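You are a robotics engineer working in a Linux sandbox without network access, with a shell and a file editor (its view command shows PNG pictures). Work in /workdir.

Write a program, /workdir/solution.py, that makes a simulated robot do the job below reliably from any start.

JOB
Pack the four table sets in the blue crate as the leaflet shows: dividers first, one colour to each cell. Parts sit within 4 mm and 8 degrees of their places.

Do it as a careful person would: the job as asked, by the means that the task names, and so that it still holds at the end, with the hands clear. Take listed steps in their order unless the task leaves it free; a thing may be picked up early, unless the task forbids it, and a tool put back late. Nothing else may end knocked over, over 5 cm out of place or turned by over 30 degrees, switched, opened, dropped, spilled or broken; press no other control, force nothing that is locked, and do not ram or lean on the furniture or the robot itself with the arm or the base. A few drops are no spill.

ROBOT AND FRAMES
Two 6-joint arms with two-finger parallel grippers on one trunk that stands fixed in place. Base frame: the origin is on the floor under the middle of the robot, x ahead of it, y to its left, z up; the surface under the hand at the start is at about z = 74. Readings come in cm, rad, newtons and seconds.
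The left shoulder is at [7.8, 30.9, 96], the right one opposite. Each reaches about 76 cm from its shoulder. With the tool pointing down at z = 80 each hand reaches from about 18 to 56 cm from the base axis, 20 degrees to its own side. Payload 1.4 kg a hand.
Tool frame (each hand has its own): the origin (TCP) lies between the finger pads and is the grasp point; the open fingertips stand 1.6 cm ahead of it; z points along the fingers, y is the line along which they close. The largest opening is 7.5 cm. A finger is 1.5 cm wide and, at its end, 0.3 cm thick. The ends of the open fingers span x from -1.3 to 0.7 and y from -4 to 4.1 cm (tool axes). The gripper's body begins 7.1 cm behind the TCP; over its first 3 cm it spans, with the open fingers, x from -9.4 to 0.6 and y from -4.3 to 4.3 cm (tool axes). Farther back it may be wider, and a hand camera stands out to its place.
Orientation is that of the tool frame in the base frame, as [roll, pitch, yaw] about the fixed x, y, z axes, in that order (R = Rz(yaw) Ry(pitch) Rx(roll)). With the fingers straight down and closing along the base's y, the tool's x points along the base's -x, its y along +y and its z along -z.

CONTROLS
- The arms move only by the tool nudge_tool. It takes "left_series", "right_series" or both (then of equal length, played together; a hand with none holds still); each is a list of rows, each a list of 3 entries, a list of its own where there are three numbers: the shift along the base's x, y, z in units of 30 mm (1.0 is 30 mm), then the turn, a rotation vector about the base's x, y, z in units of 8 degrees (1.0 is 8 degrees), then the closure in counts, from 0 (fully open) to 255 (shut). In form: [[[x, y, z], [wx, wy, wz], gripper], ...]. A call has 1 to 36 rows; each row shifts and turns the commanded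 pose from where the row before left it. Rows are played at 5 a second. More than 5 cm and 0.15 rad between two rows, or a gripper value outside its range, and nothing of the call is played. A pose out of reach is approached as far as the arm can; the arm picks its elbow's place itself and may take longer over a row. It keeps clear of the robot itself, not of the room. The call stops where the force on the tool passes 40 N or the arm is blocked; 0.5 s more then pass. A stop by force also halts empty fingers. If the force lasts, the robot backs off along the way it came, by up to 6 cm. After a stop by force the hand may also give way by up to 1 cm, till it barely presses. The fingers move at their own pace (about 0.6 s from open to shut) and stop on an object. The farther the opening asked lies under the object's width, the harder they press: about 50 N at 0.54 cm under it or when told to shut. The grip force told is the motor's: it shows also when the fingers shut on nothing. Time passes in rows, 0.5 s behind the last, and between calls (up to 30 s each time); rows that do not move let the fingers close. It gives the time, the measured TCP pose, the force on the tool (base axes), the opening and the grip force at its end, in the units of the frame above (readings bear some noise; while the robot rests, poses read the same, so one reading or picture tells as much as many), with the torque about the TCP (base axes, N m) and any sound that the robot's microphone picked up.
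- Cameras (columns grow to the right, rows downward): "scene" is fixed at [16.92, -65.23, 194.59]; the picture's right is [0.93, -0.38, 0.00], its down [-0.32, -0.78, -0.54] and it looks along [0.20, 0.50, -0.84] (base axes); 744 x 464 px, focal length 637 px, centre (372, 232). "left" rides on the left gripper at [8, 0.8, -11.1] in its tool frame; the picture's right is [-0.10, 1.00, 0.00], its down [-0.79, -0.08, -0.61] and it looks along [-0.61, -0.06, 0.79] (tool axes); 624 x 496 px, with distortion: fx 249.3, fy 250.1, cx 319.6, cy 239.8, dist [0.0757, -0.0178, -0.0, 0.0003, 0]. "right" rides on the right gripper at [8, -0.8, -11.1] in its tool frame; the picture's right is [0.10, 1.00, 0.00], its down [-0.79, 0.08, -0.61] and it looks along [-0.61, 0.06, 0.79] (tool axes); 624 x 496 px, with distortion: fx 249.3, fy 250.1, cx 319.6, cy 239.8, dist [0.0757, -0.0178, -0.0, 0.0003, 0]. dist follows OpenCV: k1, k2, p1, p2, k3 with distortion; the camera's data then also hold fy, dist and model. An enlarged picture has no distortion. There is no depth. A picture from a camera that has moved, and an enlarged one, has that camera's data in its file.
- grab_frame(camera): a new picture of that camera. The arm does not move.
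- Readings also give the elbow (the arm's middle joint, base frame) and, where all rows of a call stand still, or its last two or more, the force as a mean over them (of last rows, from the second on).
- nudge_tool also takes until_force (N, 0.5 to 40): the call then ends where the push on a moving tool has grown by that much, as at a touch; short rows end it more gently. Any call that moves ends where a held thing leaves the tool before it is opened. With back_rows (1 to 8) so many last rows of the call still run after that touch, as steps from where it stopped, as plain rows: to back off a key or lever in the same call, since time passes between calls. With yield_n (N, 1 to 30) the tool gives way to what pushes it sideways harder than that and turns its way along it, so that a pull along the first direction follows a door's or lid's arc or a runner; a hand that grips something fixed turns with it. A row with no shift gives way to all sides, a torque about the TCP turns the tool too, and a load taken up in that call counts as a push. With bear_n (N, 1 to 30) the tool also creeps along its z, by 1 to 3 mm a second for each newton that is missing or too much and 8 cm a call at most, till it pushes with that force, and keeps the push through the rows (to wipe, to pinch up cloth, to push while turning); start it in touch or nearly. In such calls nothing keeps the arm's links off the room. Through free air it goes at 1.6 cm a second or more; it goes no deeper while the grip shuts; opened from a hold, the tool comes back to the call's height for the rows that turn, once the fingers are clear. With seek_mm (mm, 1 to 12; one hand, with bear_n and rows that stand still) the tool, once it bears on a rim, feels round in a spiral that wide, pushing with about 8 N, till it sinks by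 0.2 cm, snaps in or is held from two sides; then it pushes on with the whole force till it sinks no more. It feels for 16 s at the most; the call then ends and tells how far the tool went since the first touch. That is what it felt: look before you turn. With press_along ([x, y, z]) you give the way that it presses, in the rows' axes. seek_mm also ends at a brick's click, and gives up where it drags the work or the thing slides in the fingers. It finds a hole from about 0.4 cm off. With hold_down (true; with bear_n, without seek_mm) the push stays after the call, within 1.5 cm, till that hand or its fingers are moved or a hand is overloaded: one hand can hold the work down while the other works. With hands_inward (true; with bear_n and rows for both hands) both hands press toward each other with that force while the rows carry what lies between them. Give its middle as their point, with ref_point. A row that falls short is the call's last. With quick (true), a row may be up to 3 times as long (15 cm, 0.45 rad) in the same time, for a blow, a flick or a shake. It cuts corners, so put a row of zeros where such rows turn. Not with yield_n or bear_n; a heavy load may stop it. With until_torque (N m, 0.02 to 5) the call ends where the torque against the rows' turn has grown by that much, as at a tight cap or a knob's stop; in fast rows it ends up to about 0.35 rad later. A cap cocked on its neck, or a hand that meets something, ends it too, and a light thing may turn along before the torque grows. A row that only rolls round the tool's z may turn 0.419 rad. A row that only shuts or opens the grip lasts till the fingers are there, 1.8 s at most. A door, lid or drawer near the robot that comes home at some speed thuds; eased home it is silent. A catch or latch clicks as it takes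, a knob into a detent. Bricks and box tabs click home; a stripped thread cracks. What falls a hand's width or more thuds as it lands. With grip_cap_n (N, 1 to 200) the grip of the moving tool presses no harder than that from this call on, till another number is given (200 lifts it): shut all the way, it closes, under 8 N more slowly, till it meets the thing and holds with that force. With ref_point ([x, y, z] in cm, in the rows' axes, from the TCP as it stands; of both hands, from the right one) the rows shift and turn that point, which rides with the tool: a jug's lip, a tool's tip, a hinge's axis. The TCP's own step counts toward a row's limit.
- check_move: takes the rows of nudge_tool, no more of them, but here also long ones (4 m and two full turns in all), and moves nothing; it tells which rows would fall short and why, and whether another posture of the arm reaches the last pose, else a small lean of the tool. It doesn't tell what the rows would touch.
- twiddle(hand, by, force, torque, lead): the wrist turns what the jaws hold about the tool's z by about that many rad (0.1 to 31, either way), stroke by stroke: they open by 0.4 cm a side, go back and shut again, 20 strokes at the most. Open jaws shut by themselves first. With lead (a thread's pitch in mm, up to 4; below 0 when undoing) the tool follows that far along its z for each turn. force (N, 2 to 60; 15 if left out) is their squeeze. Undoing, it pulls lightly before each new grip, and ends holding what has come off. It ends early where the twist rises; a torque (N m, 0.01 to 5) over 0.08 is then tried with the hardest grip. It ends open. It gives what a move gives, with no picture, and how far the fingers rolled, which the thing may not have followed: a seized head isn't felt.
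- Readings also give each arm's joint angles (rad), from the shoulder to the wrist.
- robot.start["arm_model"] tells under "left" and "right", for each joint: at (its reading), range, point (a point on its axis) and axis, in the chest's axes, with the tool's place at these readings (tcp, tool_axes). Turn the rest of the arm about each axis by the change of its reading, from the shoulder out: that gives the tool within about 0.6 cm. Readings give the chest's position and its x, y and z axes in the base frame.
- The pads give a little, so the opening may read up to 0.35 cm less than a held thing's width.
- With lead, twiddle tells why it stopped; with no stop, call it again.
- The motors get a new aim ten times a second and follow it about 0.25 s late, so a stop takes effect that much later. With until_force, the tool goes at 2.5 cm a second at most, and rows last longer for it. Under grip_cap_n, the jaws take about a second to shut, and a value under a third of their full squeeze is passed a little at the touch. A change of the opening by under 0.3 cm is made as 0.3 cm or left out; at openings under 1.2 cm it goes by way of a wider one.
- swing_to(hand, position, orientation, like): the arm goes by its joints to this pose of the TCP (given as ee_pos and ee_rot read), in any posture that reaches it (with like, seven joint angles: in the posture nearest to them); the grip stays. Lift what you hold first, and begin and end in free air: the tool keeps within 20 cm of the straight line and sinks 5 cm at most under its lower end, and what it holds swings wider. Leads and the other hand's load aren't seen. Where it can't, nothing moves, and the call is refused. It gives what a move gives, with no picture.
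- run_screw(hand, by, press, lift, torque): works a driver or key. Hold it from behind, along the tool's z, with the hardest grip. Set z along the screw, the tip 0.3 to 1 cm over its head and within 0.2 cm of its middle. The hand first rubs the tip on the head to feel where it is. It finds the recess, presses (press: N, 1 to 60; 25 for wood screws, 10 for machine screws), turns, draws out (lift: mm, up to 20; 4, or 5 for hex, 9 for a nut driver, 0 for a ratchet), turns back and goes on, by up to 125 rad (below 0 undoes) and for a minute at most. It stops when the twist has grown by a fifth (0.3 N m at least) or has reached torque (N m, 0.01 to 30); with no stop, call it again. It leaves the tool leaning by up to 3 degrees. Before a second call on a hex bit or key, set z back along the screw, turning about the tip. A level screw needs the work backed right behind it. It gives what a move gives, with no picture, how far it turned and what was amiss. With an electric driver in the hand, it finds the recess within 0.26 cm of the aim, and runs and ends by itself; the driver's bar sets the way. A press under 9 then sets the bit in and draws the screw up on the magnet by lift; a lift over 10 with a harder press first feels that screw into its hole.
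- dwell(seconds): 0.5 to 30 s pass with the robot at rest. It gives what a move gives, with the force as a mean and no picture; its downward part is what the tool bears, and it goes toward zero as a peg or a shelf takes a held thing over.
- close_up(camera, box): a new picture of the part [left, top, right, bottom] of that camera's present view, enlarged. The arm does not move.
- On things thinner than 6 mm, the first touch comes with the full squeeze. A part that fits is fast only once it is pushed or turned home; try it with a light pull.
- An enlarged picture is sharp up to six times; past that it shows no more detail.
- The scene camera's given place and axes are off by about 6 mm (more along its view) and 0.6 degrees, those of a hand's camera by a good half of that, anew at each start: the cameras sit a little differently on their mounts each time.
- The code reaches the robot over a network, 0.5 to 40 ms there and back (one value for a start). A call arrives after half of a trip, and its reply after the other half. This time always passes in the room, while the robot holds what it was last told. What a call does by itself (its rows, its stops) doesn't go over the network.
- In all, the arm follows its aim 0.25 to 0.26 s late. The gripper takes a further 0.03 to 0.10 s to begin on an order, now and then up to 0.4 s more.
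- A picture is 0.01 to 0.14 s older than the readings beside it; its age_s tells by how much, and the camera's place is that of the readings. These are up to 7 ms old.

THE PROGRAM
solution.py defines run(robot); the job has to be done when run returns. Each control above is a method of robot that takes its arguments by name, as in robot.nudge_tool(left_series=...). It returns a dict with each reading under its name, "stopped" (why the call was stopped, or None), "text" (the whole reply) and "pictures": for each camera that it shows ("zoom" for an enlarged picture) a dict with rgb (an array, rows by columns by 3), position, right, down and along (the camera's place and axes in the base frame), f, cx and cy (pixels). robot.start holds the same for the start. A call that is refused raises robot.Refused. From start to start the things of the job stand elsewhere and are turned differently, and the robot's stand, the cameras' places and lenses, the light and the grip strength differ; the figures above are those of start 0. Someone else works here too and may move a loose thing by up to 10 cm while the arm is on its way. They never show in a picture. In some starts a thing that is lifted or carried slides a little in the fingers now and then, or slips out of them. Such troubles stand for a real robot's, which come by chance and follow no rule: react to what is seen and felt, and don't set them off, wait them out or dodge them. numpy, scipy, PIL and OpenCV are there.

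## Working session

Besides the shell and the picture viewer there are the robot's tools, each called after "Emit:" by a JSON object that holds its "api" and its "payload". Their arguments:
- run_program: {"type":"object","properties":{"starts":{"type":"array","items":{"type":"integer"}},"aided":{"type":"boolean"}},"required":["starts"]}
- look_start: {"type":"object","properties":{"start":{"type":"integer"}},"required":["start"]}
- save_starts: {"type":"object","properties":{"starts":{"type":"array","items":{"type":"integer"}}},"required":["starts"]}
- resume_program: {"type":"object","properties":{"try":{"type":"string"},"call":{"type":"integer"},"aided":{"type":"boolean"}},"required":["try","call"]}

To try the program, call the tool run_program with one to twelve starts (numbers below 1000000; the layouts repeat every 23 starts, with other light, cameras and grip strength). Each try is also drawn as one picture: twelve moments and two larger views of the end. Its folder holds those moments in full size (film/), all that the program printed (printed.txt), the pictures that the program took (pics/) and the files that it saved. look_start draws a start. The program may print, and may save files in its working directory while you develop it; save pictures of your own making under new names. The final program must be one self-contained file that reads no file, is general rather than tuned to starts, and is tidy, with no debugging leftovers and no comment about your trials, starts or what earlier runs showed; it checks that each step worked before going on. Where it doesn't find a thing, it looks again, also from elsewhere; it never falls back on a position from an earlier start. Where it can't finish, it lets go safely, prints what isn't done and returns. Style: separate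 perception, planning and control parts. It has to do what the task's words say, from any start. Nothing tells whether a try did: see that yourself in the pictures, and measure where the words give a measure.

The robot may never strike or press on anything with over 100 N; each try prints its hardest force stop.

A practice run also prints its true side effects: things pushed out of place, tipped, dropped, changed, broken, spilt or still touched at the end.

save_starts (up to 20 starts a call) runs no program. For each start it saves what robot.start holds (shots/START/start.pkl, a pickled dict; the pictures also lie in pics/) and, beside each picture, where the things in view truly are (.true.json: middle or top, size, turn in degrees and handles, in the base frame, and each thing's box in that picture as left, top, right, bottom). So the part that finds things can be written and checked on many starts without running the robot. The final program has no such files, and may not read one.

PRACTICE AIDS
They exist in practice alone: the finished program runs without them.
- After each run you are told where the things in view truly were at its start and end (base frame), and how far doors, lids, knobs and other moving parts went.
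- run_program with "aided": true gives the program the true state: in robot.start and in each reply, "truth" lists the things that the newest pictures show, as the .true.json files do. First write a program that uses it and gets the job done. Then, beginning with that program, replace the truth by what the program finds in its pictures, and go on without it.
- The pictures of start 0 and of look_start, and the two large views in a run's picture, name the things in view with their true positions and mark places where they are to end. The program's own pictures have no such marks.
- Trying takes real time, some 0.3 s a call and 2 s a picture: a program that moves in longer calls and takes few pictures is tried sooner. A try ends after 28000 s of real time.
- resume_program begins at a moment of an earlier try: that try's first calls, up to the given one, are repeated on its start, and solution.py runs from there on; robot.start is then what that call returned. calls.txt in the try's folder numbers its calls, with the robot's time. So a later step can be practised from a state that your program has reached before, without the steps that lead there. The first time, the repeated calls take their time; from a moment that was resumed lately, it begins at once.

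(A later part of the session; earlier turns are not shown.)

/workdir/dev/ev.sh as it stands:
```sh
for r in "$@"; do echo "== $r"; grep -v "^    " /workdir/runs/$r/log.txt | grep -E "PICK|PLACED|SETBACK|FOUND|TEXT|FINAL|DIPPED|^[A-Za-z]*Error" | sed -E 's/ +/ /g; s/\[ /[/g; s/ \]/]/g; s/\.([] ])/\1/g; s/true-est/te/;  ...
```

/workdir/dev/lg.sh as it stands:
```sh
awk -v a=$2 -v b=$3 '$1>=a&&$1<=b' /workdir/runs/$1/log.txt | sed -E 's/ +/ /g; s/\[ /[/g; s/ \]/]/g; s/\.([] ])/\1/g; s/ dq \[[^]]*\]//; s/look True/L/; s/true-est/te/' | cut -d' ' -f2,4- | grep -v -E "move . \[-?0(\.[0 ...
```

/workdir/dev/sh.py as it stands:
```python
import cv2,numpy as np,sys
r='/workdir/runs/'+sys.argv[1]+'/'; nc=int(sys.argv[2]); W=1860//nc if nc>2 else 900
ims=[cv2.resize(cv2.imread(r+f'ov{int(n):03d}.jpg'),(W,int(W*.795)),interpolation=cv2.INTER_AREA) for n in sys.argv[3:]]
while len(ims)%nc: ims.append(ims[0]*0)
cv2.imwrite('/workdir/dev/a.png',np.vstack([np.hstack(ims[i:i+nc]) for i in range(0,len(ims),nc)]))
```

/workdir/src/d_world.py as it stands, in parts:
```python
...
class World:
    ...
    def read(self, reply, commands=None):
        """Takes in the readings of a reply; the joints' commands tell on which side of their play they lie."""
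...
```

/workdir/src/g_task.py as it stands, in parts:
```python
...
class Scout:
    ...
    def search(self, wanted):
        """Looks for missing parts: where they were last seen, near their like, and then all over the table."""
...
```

```bash
cd /workdir; cp -r src src_v12; sh dev/ev.sh 034_start256 | tail -32 | cut -c1-200; n=$(grep SETBACK runs/034_start256/log.txt | head -1 | awk '{print $1}'); sh dev/lg.sh 034_start256 $((n-16)) $((n+4)) 170; grep FOUND runs/034_start256/log.txt | tail -8 | cut -c1-150
```

```text
250 PICK gdis7 l c0.1 off-0.5 tilt33 lean-33 elbow2.00 | 272 PLACED gdis7 [0.9 0.4 -0] tilt0.0 misfit0.25 stag [0 0] 
273 PICK gbow3 r c0.0 off-0.7 tilt15 lean-14 elbow1.98 | 302 PLACED gbow3 [-0.6 1.3 -0.2] tilt0.3 misfit0.34 stag [0 0.4] 
303 PICK gbow10 l c0.0 off-0.7 tilt15 lean-14 elbow1.13 | 325 PLACED gbow10 [1.4 1.4 0.2] tilt0.3 misfit0.52 stag [1.1 0.7] 
326 PICK wbow2 r c0.0 off-0.7 tilt15 lean-14 elbow1.68 | 350 PLACED wbow2 [-0.3 -0.7 0] tilt0.3 misfit0.18 stag [0.2 -1.6] 
351 PICK wbow4 l c0.0 off-0.7 tilt15 lean-14 elbow1.25 | 375 PLACED wbow4 [1.8 -1.4 0.2] tilt0.2 misfit0.56 stag [1 -1.8] 
376 PICK wcup6 l c0.5 off-0.5 tilt24 lean-0 elbow1.70 | 399 PLACED wcup6 [0.5 0.8 0.1] tilt0.5 misfit0.18 stag [0 -0.7] 
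400 PICK gcup13 l c0.1 off-0.6 tilt0 lean-0 elbow1.35 | 424 PLACED gcup13 [2.3 -0.7 -0] tilt1.0 misfit0.57 stag [1.2 0.9] 
424 PICK wcup14 l c0.0 off-0.5 tilt12 lean-0 elbow1.10 | 447 PLACED wcup14 [1.7 -2.3 0.3] tilt0.6 misfit0.68 stag [1.7 -1.7] 
448 PICK gcup9 l c0.0 off-0.5 tilt12 lean0 elbow1.30 | 475 PLACED gcup9 [-0.3 -0.7 -0] tilt1.0 misfit0.13 stag [-0.1 0.8] 
476 PICK gspo17 r c0.0 off0.3 tilt20 lean-2 elbow1.61 | 506 PLACED gspo17 [-0.6 -0 0.1] tilt0.4 misfit0.17 stag [0 0] 
507 PICK gspo17 l c1.8 off-0.7 tilt33 lean0 elbow1.65 | 537 PLACED gspo17 [0.2 0.1 -0.1] tilt2.2 misfit0.66 stag [0 0] 
538 PICK wspo12 r c0.0 off0.3 tilt6 lean-3 elbow1.85 | 554 SETBACK the white spoon has stuck
557 PICK wspo12 r c0.0 off0.3 tilt6 lean-3 elbow1.85 | 564 SETBACK the white spoon is not where it was
575 FOUND 18 {('spoon', 'white'): 1}
583 FOUND 19 {}
584 PICK wspo11 r c0.0 off0.3 tilt6 lean-3 elbow2.28 | 617 PLACED wspo11 [0.4 0.2 -0] tilt0.2 misfit0.39 stag [0 0] 
618 PICK wspo11 l c0.0 off0.3 tilt6 lean-3 elbow1.52 | 647 PLACED wspo11 [1.2 0.6 0.1] tilt0.9 misfit0.24 stag [0 0] 
648 PICK gspo15 r c0.0 off0.3 tilt6 lean-3 elbow2.05 | 677 PLACED gspo15 [-1 -0.2 0.1] tilt0.6 misfit0.46 stag [0 0] 
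677 SETBACK no white spoon is within reach
688 FOUND 19 {}
688 SETBACK no white spoon is within reach
698 FOUND 19 {}
698 SETBACK no white spoon is within reach
708 FOUND 19 {}
708 SETBACK no white spoon is within reach
718 FOUND 19 {}
718 SETBACK no white spoon is within reach
728 FOUND 19 {}
728 SETBACK no white spoon is within reach
738 FOUND 19 {}
738 SETBACK no white spoon is within reach
743 FINAL ydiv:0.12/1 rdiv:0.17/1 gdis:0.30/1 wdis:0.42/1 wdis:0.57/1 gdis:0.14/1 gbow:0.42/1 wbow:0.18/1 wbow:0.55/1 gbow:0.29/1 gcup:0.53/1 wcup:0.12/1 wcup:0.66/1 gcup:0.20/1 gspo:0.66/1 wspo:80.09
538 move l [-19.9 15.07 8.87] miss [-2.1 -0.9 0.9] F [3 2 1] 7.51
538 PICK wspo12 right cost 0.0 [38.55 -36.74 74.45] off 0.3 tilt 6 lean -3 elbow 1.85
539 L s:0/0,61/82 | d [-0.9 -0.5 -0.1 -0 -0.6 0.6] 
541 move r [-8.15 -17.05 -31.55] miss [0.8 -0.5 0.6] F [1 1 2] 4.0
542 L r:0/0,49/73 | d [0 0.2 0 0 0.8 -0.4] 
543 move r [-0.61 -0.06 -6.29] miss [-0.2 -0.6 0.8] F [0 1 3] 4.0
545 L r:0/0,60/81 s:0/0,48/60 | d [0.8 0.8 0.1 -0.1 -0.8 0.9] 
547 move r [-0.16 0.04 -0.42] miss [0.4 -0.1 1.4] F [-1 1 2] 4.0
549 grip 0 -> 0.92 60.2
551 move r [-0.11 0.05 6.57] miss [1.4 -7.5 -12.2] F [1 0 -10] 0.92
552 move r [-0.13 0.76 -5.25] miss [-1.7 -4 22.9] F [3 -1 18] 0.92
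553 grip 3.6 -> 3.62 0.0
554 move r [0.34 0.25 7.19] miss [-0.8 -1.5 0.8] F [0 -2 -4] 3.62
554 SETBACK the white spoon has stuck
557 PICK wspo12 right cost 0.0 [38.51 -36.75 74.45] off 0.3 tilt 6 lean -3 elbow 1.85
558 look False s:0/0,13/82 | d [0 0 0 0 0 0] 
 575  910.7 FOUND 18 MISSING {('spoon', 'white'): 1}
 583  932.8 FOUND 19 wspo18 [ 41.3 -37.4  74.7]  MISSING {}
 688 1112.6 FOUND 19 wspo19 [ 40.8 -37.6  74.4]  MISSING {}
 698 1135.5 FOUND 19 wspo20 [ 41.  -37.6  74.4]  MISSING {}
 708 1155.7 FOUND 19 wspo21 [ 40.8 -37.6  74.4]  MISSING {}
 718 1175.6 FOUND 19 wspo22 [ 40.8 -37.6  74.6]  MISSING {}
 728 1203.2 FOUND 19 wspo23 [ 40.7 -37.8  74.8]  MISSING {}
 738 1223.6 FOUND 19 wspo24 [ 40.7 -37.7  74.5]  MISSING {}
```

```bash
cd /workdir && awk '$1>=545&&$1<=552' runs/034_start256/log.txt | sed -E 's/ +/ /g' | cut -c1-170; python3 dev/sh.py 034_start256 3 544 545 558 685 687 688
```

```text
 545 862.7 look True r:0/0,60/81 s:0/0,48/60 | d [ 0.8 0.8 0.1 -0.1 -0.8 0.9] 
 546 864.3 move r [ 0.1 0.01 -0.01] miss [0.3 1. 0.2] dq [ 1 0 0 0 -5 0] F [0 1 1] 4.0
 547 866.3 move r [-0.16 0.04 -0.42] miss [ 0.4 -0.1 1.4] dq [ 0 -4 0 1 0 0] F [-1 1 2] 4.0
 548 867.6 move r [-0.05 0.01 -0.13] miss [-0.6 0.2 -0.6] dq [0 2 0 1 0 0] F [-3 0 2] 4.0
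 549 869.0 grip 0 -> 0.92 60.2
 550 871.5 move r [-0.14 0.06 0.01] miss [1.7 0.6 0. ] dq [-2 2 -3 -1 -9 5] F [ 7 -3 -1] 0.92
 551 874.2 move r [-0.11 0.05 6.57] miss [ 1.4 -7.5 -12.2] dq [ 2 23 15 -38 45 5] F [ 1 0 -10] 0.92
 552 878.5 move r [-0.13 0.76 -5.25] miss [-1.7 -4. 22.9] dq [ -3 -43 -38 78 17 -10] F [ 3 -1 18] 0.92
```

View /workdir/dev/a.png

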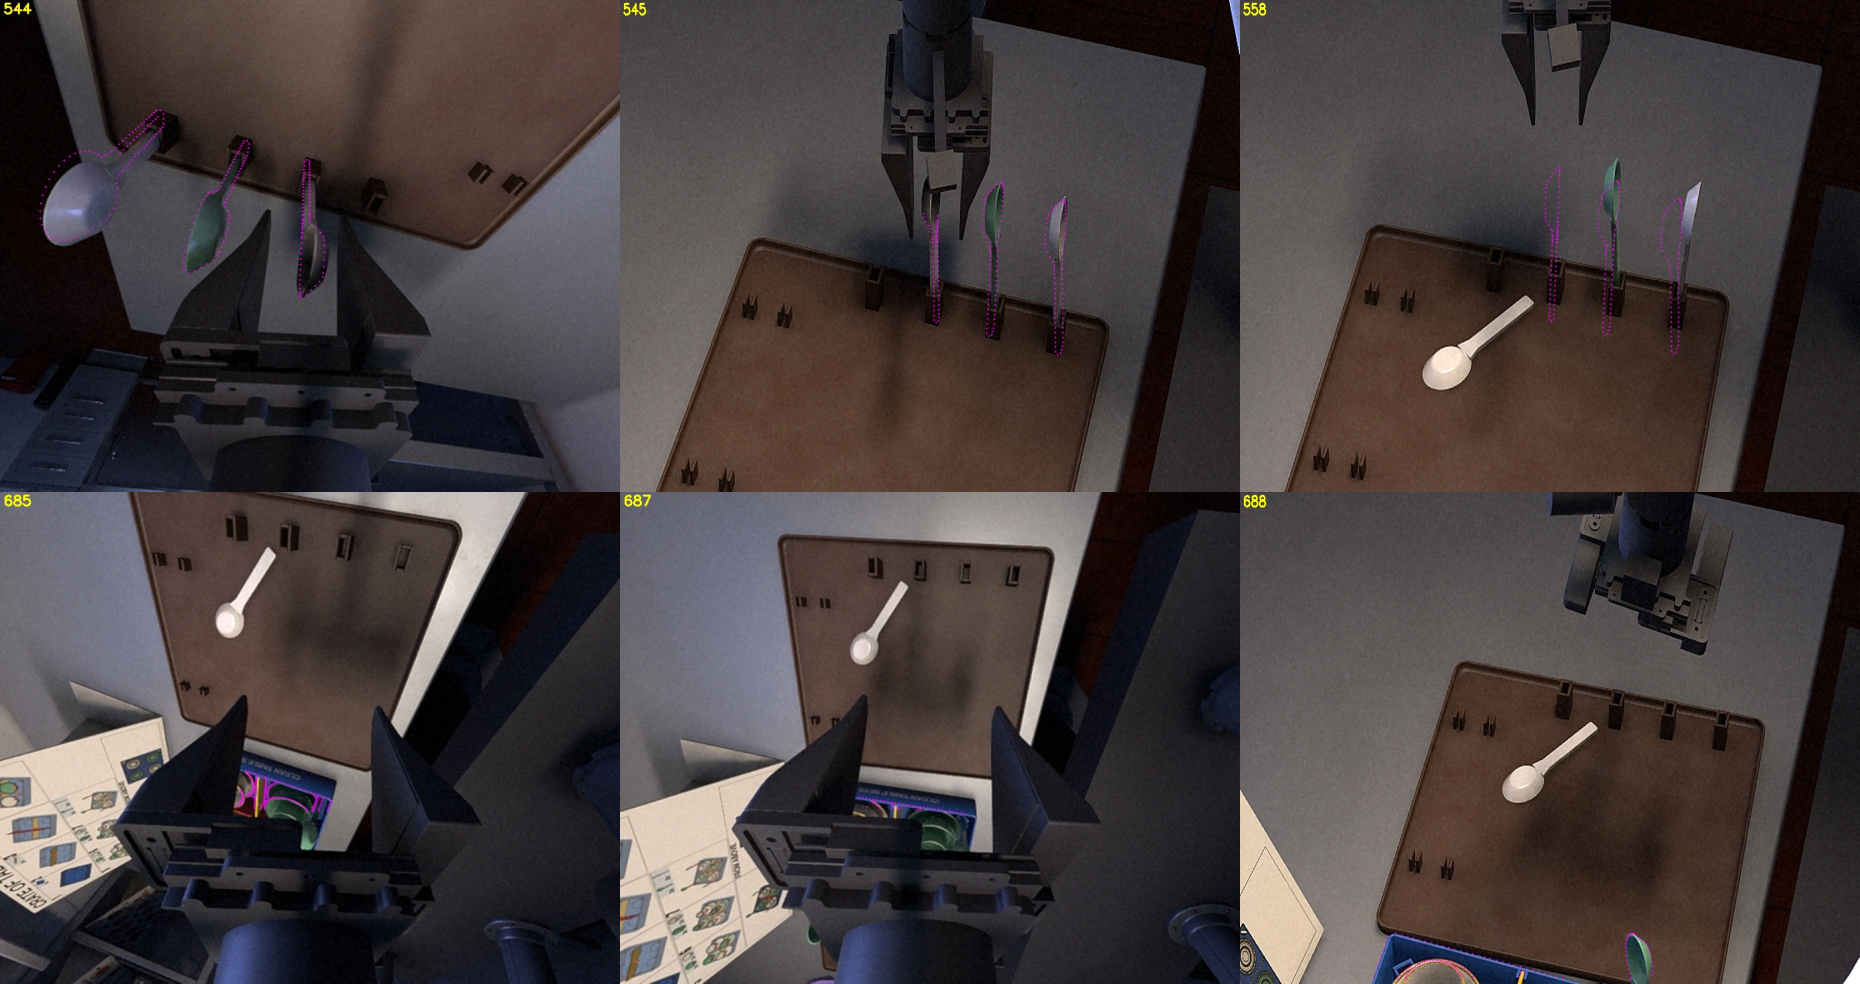

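```bash
cd /workdir && cat > dev/t64.py <<'E'
import glob,re,numpy as np
np.set_printoptions(precision=1,suppress=True,linewidth=200)
V=lambda p,s:np.array([float(x) for x in re.search(p+r' \[(.*?)\]',s).group(1).split()])
rows=[]
for r in sorted(glob.glob('/workdir/runs/02[3-9]*')+glob.glob('/workdir/runs/03*')):
    L=open(r+'/log.txt').read().split('\n')
    for i,l in enumerate(L):
        m=re.search(r'PICK .(spo|div)\d+ (\w+) cost \S+ \[(.*?)\] off (\S+) tilt (\S+) lean (\S+)',l)
        if not m or float(m.group(3).split()[2])>76: continue
        j=i+1; gap=None
        while j<len(L) and 'PICK' not in L[j]:
            if 'grip 0 ->' in L[j]: gap=1
            elif gap and ' move ' in L[j] and V('move .',L[j])[2]>3:
                dq=V('dq',L[j]); rows.append((m.group(1),r[-12:],L[j].split()[0],m.group(5),m.group(6),V('miss',L[j]),dq,V('F',L[j]),np.hypot(dq[1]+dq[2]-dq[3],dq[4]),any('has stuck' in x for x in L[j:j+6]),any('thud' in x for x in L[j-2:j+2]))); break
            j+=1
for k in('spo','div'):
    R=[x for x in rows if x[0]==k]; A=np.array([(x[5][2],x[7][2],x[8],abs(x[6]).max()) for x in R]); print(k,len(R)); print(np.percentile(A,[0,5,10,50,90,95,100],axis=0).T)
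    for x in R:
        if x[5][2]<-4.5 or x[7][2]<=-8 or x[8]>28 or x[9] or x[10]: print('  ',*x[1:8],round(x[8]),*x[9:])
E
python3 dev/t64.py
```

```text
spo 248
[[-34.4  -2.7  -2.1   0.1   3.8   5.    9.4]
 [-11.   -5.   -5.   -4.   -3.   -3.   -2. ]
 [  0.    1.4   2.2   8.2  21.1  29.6  88.3]
 [  1.    3.    3.7   8.   16.   19.   58. ]]
   /023_start47 665 33 -3 [0.6 0.9 7.7] [ -2.  -8. -16.  23.  -1.  -4.] [ 0. -2. -4.] 47 False False
   /023_start47 697 43 -3 [3.9 0.8 9. ] [ -5.  -6. -22.  20.   4.  -5.] [ 0. -2. -4.] 48 False False
   025_start149 665 33 0 [-2.9 -4.3  1.2] [ -4. -22.  33. -19.   7.  -1.] [-1.  0. -4.] 31 False False
   025_start149 725 52 -3 [-0.9  0.9  4.3] [  0.  -3. -13.  22.  -1.  -6.] [-3.  2. -5.] 38 False False
   025_start159 634 43 -3 [-1.9  1.  -5.6] [ 1.  4. 12. -6. -2.  2.] [-1.  0. -5.] 22 False False
   029_start197 793 43 -3 [ 1.1 -0.1  0.2] [ -2.  20. -44.  41.  -3.   0.] [-1.  0. -5.] 65 False False
   033_start232 569 43 -3 [ 0.2 -0.5  2.7] [ -2.   4. -19.  19.  -2.   5.] [-1. -1. -4.] 34 False False
   033_start234 717 52 -3 [-1.2  0.8  3.6] [ 0. -5. -7. 18. -5. -2.] [-2.  1. -5.] 30 False False
   033_start241 550 70 -3 [0.3 0.  5.9] [  0.  -6. -13.  19.  -2.  -6.] [-2.  2. -4.] 38 False False
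   033_start241 642 33 0 [0.  1.2 5.2] [ -2.  -3. -15.  15.   2.   1.] [-1.  2. -4.] 33 False False
   033_start246 569 62 -3 [ -8.    8.6 -34.4] [  1.  35.  21.  29.   8. -22.] [ -1.  -1. -11.] 28 True False
   033_start246 586 70 -3 [ -8.4   9.3 -32.3] [ -2.  29.  13.  58. -10. -24.] [ 0.  0. -9.] 19 True False
   033_start246 636 52 -3 [ -7.5   6.5 -24.8] [ -1.  24.  24.  11. -16. -39.] [-1.  0. -9.] 40 True False
   033_start250 660 52 -3 [-0.5  0.1  0.6] [  1.   5. -17.  21.   2.  -3.] [-2.  1. -4.] 33 False False
   034_start256 551 6 -3 [  1.4  -7.5 -12.2] [  2.  23.  15. -38.  45.   5.] [  1.   0. -10.] 88 True False
   034_start260 621 62 -2 [1.7 1.9 2.7] [ -4.   0. -13.  18.   0.  -5.] [ 4. -3. -3.] 31 False False
div 100
[[-13.8  -4.7  -3.1  -0.4   4.5   9.6  16.8]
 [ -9.   -5.   -5.   -4.   -2.   -1.    1. ]
 [  0.    3.    4.1  13.4  34.   50.3 279. ]
 [  2.    4.    4.9  11.   27.2  40.3 318. ]]
   /023_start96 53 45 -12 [-3.4 -0.7 -4.7] [-1.  3. 10.  3. -1.  1.] [ 9.  0. -2.] 10 False False
   024_start123 55 22 -0 [-1.3 -0.1 -2.8] [  0. -15.  40. -27.   0.   3.] [-14.   1.  -2.] 52 False False
   029_start196 55 35 -5 [  5.6  -0.9 -13.8] [ -3. -19.  93. -91.   0.   0.] [-2.  0.  1.] 165 True False
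   030_start214 145 45 -15 [1.4 0.  8.2] [ -1.  -9. -11.   9.  -2.   2.] [-1.  0. -4.] 29 False False
   030_start218 103 35 16 [ -3.5  -1.3 -12.9] [  3.  13.  18. -11.  -3.   0.] [-5.  1. -2.] 42 True False
   030_start218 146 8 32 [-2.1  1.1 -5.2] [ 0.  5.  3.  5. -3. -1.] [-1.  2. -4.] 4 False False
   030_start225 106 35 -5 [-0.8 -0.4 -0.4] [ -1.  13. -23.  24.   0.  -2.] [-1.  1. -4.] 34 False False
   030_start227 56 45 -7 [-1.1 -0.3  1.9] [ -1. -22.  37. -21.  -1.  -1.] [-3.  0. -4.] 36 False False
   033_start234 62 45 -9 [-0.5 -1.  -0.9] [ -2. -10.  23. -21.  -1.   9.] [13.  0. -2.] 34 False False
   033_start234 133 35 -15 [ 0.5 -1.9 16.1] [  -3. -146.  237. -124.    1.    4.] [14. -2.  0.] 215 False False
   033_start240 62 35 -13 [-1.8 -4.6 -7.9] [ -3.  -3.  31. -18.  20.  -1.] [-14.   1.  -2.] 50 False False
   033_start240 106 22 -20 [-1.7  1.2  3.2] [   2. -113.  217. -115.   -1.    3.] [ 3. -1. -2.] 219 False False
   033_start241 131 35 16 [-15.8   7.3  -8.7] [  -2. -151.  318. -112.    1.    5.] [-31.  11.  -9.] 279 False False
   033_start244 132 35 -13 [ 4.7 -2.8 16. ] [ -3. -27.  -4.  -4.   9.   3.] [-3. -1. -2.] 28 False False
   033_start246 121 45 -15 [1.1 0.2 8.3] [  1.  -9. -15.  14.   2.  -2.] [-1.  0. -3.] 38 False False
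   034_start258 125 35 -13 [ 0.4 -1.9 -2.2] [  1.  -7.  19. -18.  16.  11.] [ 6. -1. -3.] 34 False False
   034_start261 54 22 0 [-0.7 -0.1 -2.9] [  0.  -3.  18. -16.  -1.  -1.] [-2.  1. -4.] 31 False False
```

```bash
cd /workdir && for a in "033_start241 117 137" "033_start234 128 136"; do set -- $a; awk -v a=$2 -v b=$3 '$1>=a&&$1<=b' runs/$1/log.txt | sed -E 's/ +/ /g' | cut -c1-150; done
```

```text
 118 207.3 look True l:113/128,123/130 r:133/133,110/111 | d [-0.3 0.2 0. 0.7 -0.2 0.2] [ 0.08 -12.67 -4.16 -0.04 12.73 -4.24]
 118 207.3 PLACED ydiv2 [0.2 0.3 0. ] tilt 0.7 misfit 0.10 stag [0. 0.] 
 118 207.3 PICK rdiv9 left cost 8.2 [64.41 -3.68 74.33] off -7.9 tilt 35 lean 16 elbow 0.77
 120 212.7 move l [ 13.03 -32.16 0.6 ] miss [-3.3 0.5 -8.9] dq [ 2 13 1 6 2 1] F [0 0 2] 2.52
 121 212.7 look True l:0/0,94/137 | d [-0.5 0.7 0.1 0.7 -0. -0.2] 
 122 215.2 move l [ 1.21 -0.16 -2.98] miss [ 5.7 -2.7 4.4] dq [ 1 3 -11 -20 0 0] F [-16 5 0] 2.52
 124 215.2 look True l:0/0,85/101 s:63/66,38/49 | d [-0.1 0.2 -0. 0.5 0.1 -0.2] 
 125 216.8 move l [ 0.02 0.49 -0.21] miss [ 2.2 -1.7 1.4] dq [ 0 7 -14 -2 -3 1] F [ 5 -2 1] 2.52
 126 218.1 move l [-0.22 0.18 -0.17] miss [-4.1 1.8 -5.6] dq [ 0 -3 20 0 3 1] F [-11 4 -1] 2.52
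 127 219.4 move l [ 0.3 -0.13 0.18] miss [ 1.5 -0.5 2.6] dq [ 0 1 -9 3 -1 0] F [-5 2 1] 2.52
 128 221.7 move l [-0.09 0.03 -0.36] miss [ 0.1 -0.2 -2.1] dq [ 0 0 10 -12 -1 0] F [-14 4 2] 2.52
 129 223.1 grip 0 -> 0.3 49.7
 130 226.6 move l [-1.35 -0.05 -0.15] miss [9.4 1.5 2.3] dq [ -4 4 -4 -33 13 1] F [-14 6 0] 0.22
 131 230.9 move l [-1.22 -0.3 6.25] miss [-15.8 7.3 -8.7] dq [ -2 -151 318 -112 1 5] F [-31 11 -9] 0.22
 131 230.9 PUT rdiv9 [0. 0. 0.4] cost 2.4 elbow 2.46
 132 235.9 move l [-18.16 22.46 1.71] miss [12.1 -1.9 11.4] dq [ 1 -1 -33 -3 -2 0] F [0 0 4] 0.22
 134 235.9 look True l:100/108,28/39 r:129/131,134/137 | d [-0.3 -0. 1.2 -0.1 0.3 0. ] [ 14.35 -0.83 4.53 -11.03 -0.61 3.7 ]
 135 239.8 move l [-1.69 0.6 -2.95] miss [-1.7 -0.9 -0.6] dq [ 0 -2 0 8 -5 3] F [ 0 -1 3] 0.22
 128 217.2 move r [0.16 0.38 0.21] miss [-0.4 -0.1 0.4] dq [-1 -1 0 2 -3 0] F [-8 0 1] 2.48
 129 219.5 move r [-0.2 -0.01 -0.66] miss [2.3 0.2 1.3] dq [ 0 -1 0 -10 0 0] F [-8 0 3] 2.48
 130 220.8 move r [-0.04 -0. -0.13] miss [0.2 0.2 1.1] dq [ 0 -2 1 -1 0 0] F [0 0 3] 2.48
 131 222.2 grip 0 -> 0.26 59.1
 132 225.5 move r [-1.01 0.03 -0.02] miss [8.7 0.1 1.7] dq [ 0 0 1 -40 4 1] F [-13 1 0] 0.22
 133 229.9 move r [-1.07 0. 6.32] miss [ 0.5 -1.9 16.1] dq [ -3 -146 237 -124 1 4] F [14 -2 0] 0.2
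 135 229.9 look True r:99/107,24/29 s:0/0,100/118 | d [-3.4 0.1 0.5 -0. 1.2 0. ] [ 15.44 -20.21 3.77 14.5 -45.6 4.05]
 136 234.5 move l [ 1.31 -6.92 30.16] miss [-0.1 0.7 0.2] dq [-3 2 -5 7 -2 -3] F [-1 -2 -5] 7.47
```

```bash
cd /workdir && cat dev/t6.py; echo ------; cat dev/t44.py; echo ------; cat dev/x4.py
```

```text
exec(open('/workdir/dev/h.py').read())
def truth_world(s):
    st=pickle.load(open(f'/workdir/shots/{s}/start.pkl','rb')); w=World(st)
    for t in json.load(open(f'/workdir/shots/{s}/pics/000_scene.true.json'))['things']:
        k,c,T=truth_pose(t); w.put(Thing(k,c),T,spread_of(.1,.01))
    w.crate=w.things[0]
    y=w.of_kind('divider','yellow')[0].pose@turn('z',90*DEG)
    if y[0,0]<0: y=y@turn('z',math.pi)
    for k,c,T in [('bowl',c,y@shift(a,b)) for c,a,b in(('white',-22,9.5),('green',-9.8,9.5),('green',-22,-2.3),('white',-9.8,-2.3))]+[('spoon',c,y@shift(a,-12.8)) for c,a in(('white',-23.85),('green',-18.25),('white',-12.65),('green',-7.05))]+[('cup','green',shift(*(a*w.of_kind('cup','white')[0].pose[:3,3]+(1-a)*w.of_kind('cup','white')[1].pose[:3,3]))) for a in(1/3,2/3)]:
        if all(np.linalg.norm(t.pose[:3,3]-T[:3,3])>5 for t in w.of_kind(k,c)): w.put(Thing(k,c),T,spread_of(.1,.01))
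    return w
def gs(h): return '(o%.0f t%.0f l%.0f e%.2f)'%(h.grasp.holding[0,3],180-tilt_of(h.grasp.holding)/DEG,abs(math.asin(h.tool[2,1]))/DEG,h.hand.reading_for(h.tool)[2])
def packer(w):
    p=Packer.__new__(Packer); p.world=w; p.steps=leaflet_steps(w.crate); p.latest=None; p.handler=Handler(w,None,None); return p
if __name__=='__main__':
  for s in map(int,sys.argv[2:]):
    w=truth_world(s); t0=time.time(); out=''; p=packer(w)
    while (pl:=p.open_places()):
        t,g,_=p.choose(pl); o=' '+t.kind[0]
        if t.kind[:3] in sys.argv[1]:
          for rests in (p.rests_for(t.kind),[]):
            c=Router(w,t).best_route(g,rests)
            if not c.take: o+='XXXX'; break
            o+='%s%.1f'%(c.take.hand.name[0].upper(),c.take.cost+c.put.cost)+'H'*(c.put.hand is not c.take.hand)
            if t.kind=='divider': o+=gs(c.take)+gs(c.put)*(c.put.hand is not c.take.hand)
            elif t.kind=='spoon': o+='e'*(c.take.grasp.entry_gap>5)
            elif t.kind=='cup': o+='t%.0f'%(180-tilt_of(c.take.grasp.holding)/DEG)
            if c.stop is g: break
            w.put(t,c.stop.pose,spread_of(.1,.01),c.stop.parent); o+='>'
          out+=o
        if t.parent is None: p.handler.vacated.append((t.kind,Frame(t.pose)))
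        w.put(t,g.pose,spread_of(.1,.01),w.crate)
    print(s,w.crate.pose[:2,3].round().astype(int),out,'%.0fs'%(time.time()-t0),flush=True)
------
# plans for re-picking dishes in their cells, and for unstacking
src=open('/workdir/dev/t6.py').read(); exec(src[:src.index("if __name__")])
for s in map(int,sys.argv[1:]):
    w=truth_world(s); p=packer(w); out=''
    for step in p.steps:
        for g in step:
            t=p.unpacked(g.kind,g.colour)[0]; p.handler.vacated.append((t.kind,Frame(t.pose))); w.put(t,g.pose,spread_of(.1,.01),w.crate)
        if g.kind=='dish':
            for g in step:
                c=Router(w,p.occupant(g)).best_route(g,p.rests_for('dish'))
                out+=' XXX' if not c.take else ' %s%.1f+%.1f%s%s'%(c.take.hand.name[0],c.take.cost,c.put.cost,gs(c.take),'' if c.stop is g else '>')
    out+=' | cups'
    for g in p.steps[4]:
        c=Router(w,p.occupant(g)).to_any(p.free_spots()); out+=' %.1f'%c.cost
    print(s,out,flush=True)
------
_MAXSB = 12
_CNT = Counter()
_DROPS = {('dish', 2), ('bowl', 2), ('cup', 2), ('spoon', 3)}
@_wrap(Handler, 'draw_out')
def _(o, p, t, hold, held):
    o(p, t, hold, held); _CNT[t.kind] += 1
    if (t.kind, _CNT[t.kind]) in _DROPS:
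        h = hold.hand; _log('TEXT DROPPING', _nm(t))
        p.rig.grip(h, min(FULL_GAP, h.gap + (1.0 if t.kind != 'dish' else 1.6))); p.rig.call('dwell', seconds=0.6); p.rig.grip(h, 0)
        raise Setback('the held thing left the tool')
```

```bash
cd /workdir && wc -l src/*.py solution.py && cat src/f_control.py
```

```text
   184 src/a_base.py
   233 src/b_shapes.py
   434 src/c_perception.py
   605 src/d_world.py
   528 src/e_planning.py
   178 src/f_control.py
   523 src/g_task.py
   121 src/z_dev.py
  2806 solution.py
  5612 total


# ======================================================================================================
# CONTROL
# ======================================================================================================

class Setback(Exception):
    """A move or a step did not work out. It may be tried again."""


class Drive:
    """Commands for one arm. Friction makes each joint rest short of its command, so the command leads the goal."""
    LEAST_TURN = 0.0012

    def __init__(self, hand):
        self.hand, self.command, self.closure = hand, hand.reading, 0
        self.heading = np.zeros(6)
        self.friction = np.ones((2, 6))

    def usual_lead(self, q):
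        torques = abs(gravity_torques(self.hand.name, q))
        return np.array([4.5, 2.0, 6.0, 8.5, 9.0, 9.0]) / 1000 + torques * np.array([0, 2.0, 2.0, 7.0, 10.0, 0]) / 1000

    def commands_along(self, path):
        """The commands under which the readings follow a path. A joint that is to stay is eased off."""
        commands, reached, lead = [], self.hand.reading, self.command - self.hand.reading
        limit = self.usual_lead(reached) * np.where(abs(path - reached).max(axis=0) > self.LEAST_TURN, 2.5, 0.5)
        lead = np.clip(lead, -limit, limit)
        for q in path:
            moving = abs(q - reached) > self.LEAST_TURN
            self.heading = np.where(moving, np.sign(q - reached), self.heading)
            needed = self.usual_lead(q) * np.where(self.heading > 0, *self.friction)
            sticking = self.heading * lead - abs(q - self.hand.reading) / 4
            lead, reached = np.where(moving, [self.heading * np.maximum(needed, sticking), q], [lead, reached])
            commands.append(within_limits(reached + lead))
        return commands

    def learn(self, before):
        """Learns the friction from how far the joints that have just moved rest behind their command."""
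        q = self.hand.reading
        share = np.clip(self.heading * (self.command - q) / self.usual_lead(q), 0.3, 2.5)
        for row, sign in zip(self.friction, (1, -1)):
            row += 0.25 * (share - row) * ((self.heading == sign) & (sign * (q - before) > 0.004))

    def rows(self, commands, stride):
        """Rows for nudge_tool that pass through the commands, moving by about stride in each."""
        poses = [tool_at(self.hand.name, q) for q in [self.command] + commands]
        steps = [np.linalg.norm(twist_between(*pair).reshape(2, 3), axis=1) for pair in zip(poses, poses[1:])]
        lengths = np.cumsum([0] + [max(distance, 32 * angle) + 1e-6 for distance, angle in steps])
        count = math.ceil(lengths[-1] / stride) + min(3, int(1.5 * lengths[-1] / stride))
        paces = np.minimum(np.minimum(np.arange(1, count + 1) / 2, np.arange(count, 0, -1) ** 1.5 / 6), 1)
        rows, last = [], poses[0]
        for length in np.cumsum(paces) / paces.sum() * lengths[-1]:
            q = [np.interp(length, lengths, joint) for joint in np.transpose([self.command] + commands)]
            pose = tool_at(self.hand.name, q)
            rows.append([((pose[:3, 3] - last[:3, 3]) / 3).tolist(),
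                         (rotation_vector(pose @ inverse(last)) / (8 * DEG)).tolist(), self.closure])
            last = pose
        self.command = commands[-1]
        return rows

    def pause(self, count):
        return [[[0, 0, 0], [0, 0, 0], self.closure]] * count


class Rig:
    """The robot's controls, in terms of true poses."""

    def __init__(self, robot, world):
        self.robot, self.world = robot, world
        self.drives = {hand: Drive(hand) for hand in world.hands.values()}
        self.lenses = {camera: (np.array(picture['rgb'].shape[1::-1]), picture['f'], (picture['cx'], picture['cy']))
                       for camera, picture in robot.start['pictures'].items()}

    def call(self, control, **arguments):
        try:
            reply = getattr(self.robot, control)(**arguments)
        except self.robot.Refused as refusal:
            raise Setback(f'{control} was refused: {refusal}') from refusal
        self.world.read(reply, {hand: drive.command for hand, drive in self.drives.items()})
        return reply

    def picture(self, camera, target=None, radius=0.0):
        """A new view without distortion: the whole field, or enlarged round a target."""
        size, focal, centre = self.lenses[camera]
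        middle, half = size / 2, size / 2
        if target is not None:
            point = apply(inverse(self.world.cameras[camera].pose), target)
            half = half * np.clip(radius * focal / point[2] / half[1], 1 / 6, 1)
            middle = np.clip(point[:2] / point[2] * focal + centre, half, size - half)
        reply = self.robot.close_up(camera=camera, box=np.concatenate([middle - half, middle + half]).round(2).tolist())
        return self.world.view(camera, reply['pictures']['zoom'])

    def get_in_step(self, hand):
        """Makes the arm's command known anew, by sending the arm to where it is. Rows only add to that command."""
        command = within_limits(hand.reading)
        pose = tool_at(hand.name, command)
        with contextlib.suppress(Setback):
            self.call('swing_to', hand=hand.name, position=pose[:3, 3].tolist(),
                      orientation=Rotation.from_matrix(pose[:3, :3]).as_euler('xyz').tolist())
            self.drives[hand].command = command

    def play(self, hand, rows):
        for first in range(0, len(rows), 36):
            reply = self.call('nudge_tool', **{f'{hand.name}_series': rows[first:first + 36]})
            if reply['stopped']:
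                for drive in self.drives.values():
                    drive.command = drive.hand.reading
                raise Setback(reply['stopped'])
            if 'out of reach' in reply['text']:
                raise Setback(f'the {hand.name} arm has fallen short')

    def follow(self, hand, path, stride):
        """Moves along joint readings and waits till the arm rests."""
        drive = self.drives[hand]
        self.play(hand, drive.rows(drive.commands_along(path), stride) + drive.pause(3))

    def fly(self, hand, path):
        """Moves briskly through free air, where the joints' lag tells their friction."""
        before = hand.reading
        self.follow(hand, path, 3.6)
        self.expect(hand, path[-1], 2.2)
        self.drives[hand].learn(before)

    def line(self, hand, *goals, stride=1.5):
        """Moves the tool straight from pose to pose."""
        path = []
        for start, end in zip((hand.pose,) + goals, goals):
            twist = twist_between(start, end)
            count = math.ceil(max(np.linalg.norm(twist[:3]), 20 * np.linalg.norm(twist[3:])) / 0.4 + 1e-9)
            path += [hand.reading_for(start @ from_twist(twist * k / count)) for k in range(1, count + 1)]
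        self.follow(hand, path, stride)

    @staticmethod
    def expect(hand, q, tolerance):
        """Makes sure that nothing has kept the tool from where some joint readings put it."""
        if np.linalg.norm((tool_at(hand.name, q) - tool_at(hand.name, hand.reading))[:3, 3]) > tolerance:
            raise Setback(f'the {hand.name} hand has met something')

    def withdraw(self, hand, grasp):
        """Draws open fingers off a part."""
        self.line(hand, moved(hand.pose, (grasp.standoff + 0.7) * way_out(hand.pose, grasp)))

    def aim(self, hand, points, frame, targets, tolerances):
        """Trims the wrist till the shoulder alone can lower points that ride with the tool onto their targets.

        The wrist makes the finest steps. Targets and their tolerances are given along the axes of a frame."""
        weights, reluctance = 1 / np.ravel(tolerances), np.diag([1e4, 0, 1e4, 10, 10, 30])
        for patience in np.linspace(1, 2, 8):
            rates = np.vstack([frame[:3, :3].T @ hand.rates(point) for point in points]) * weights[:, None]
            misses = (targets - apply(inverse(frame) @ hand.pose, points)).ravel() * weights
            trim = np.linalg.solve(rates.T @ rates + reluctance ** 2, rates.T @ misses) * (0, 0, 0, 1, 1, 1)
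            if abs(rates @ trim).reshape(-1, 3)[:, :2].max() < patience:
                break
            self.follow(hand, [trimmed := hand.reading + trim], 3.0)
            self.expect(hand, trimmed, 1.0)

    def hoist(self, hand, point, rise):
        """Raises a point that rides with the tool, by the shoulder alone."""
        self.follow(hand, [hand.reading + rise / hand.rates(point)[2, 1] * np.eye(6)[1]], 0.6)

    def lower(self, hand, point, height, tolerance):
        """Takes a point that rides with the tool down to a height, in two pushes at most."""
        for _ in range(2):
            above = apply(hand.pose, point)[2] - height
            if above > tolerance:
                self.hoist(hand, point, -above)

    def set_gap(self, hand, gap):
        """Sets the opening that the fingers take in the next move."""
        self.drives[hand].closure = round(255 * (1 - gap / FULL_GAP))

    def grip(self, hand, gap):
        """Eases the arm off whatever it presses on, and then moves the fingers."""
        drive = self.drives[hand]
        easing = drive.rows(drive.commands_along([hand.reading]), 3.0)
        self.set_gap(hand, gap)
        self.play(hand, easing + drive.pause(2))
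```

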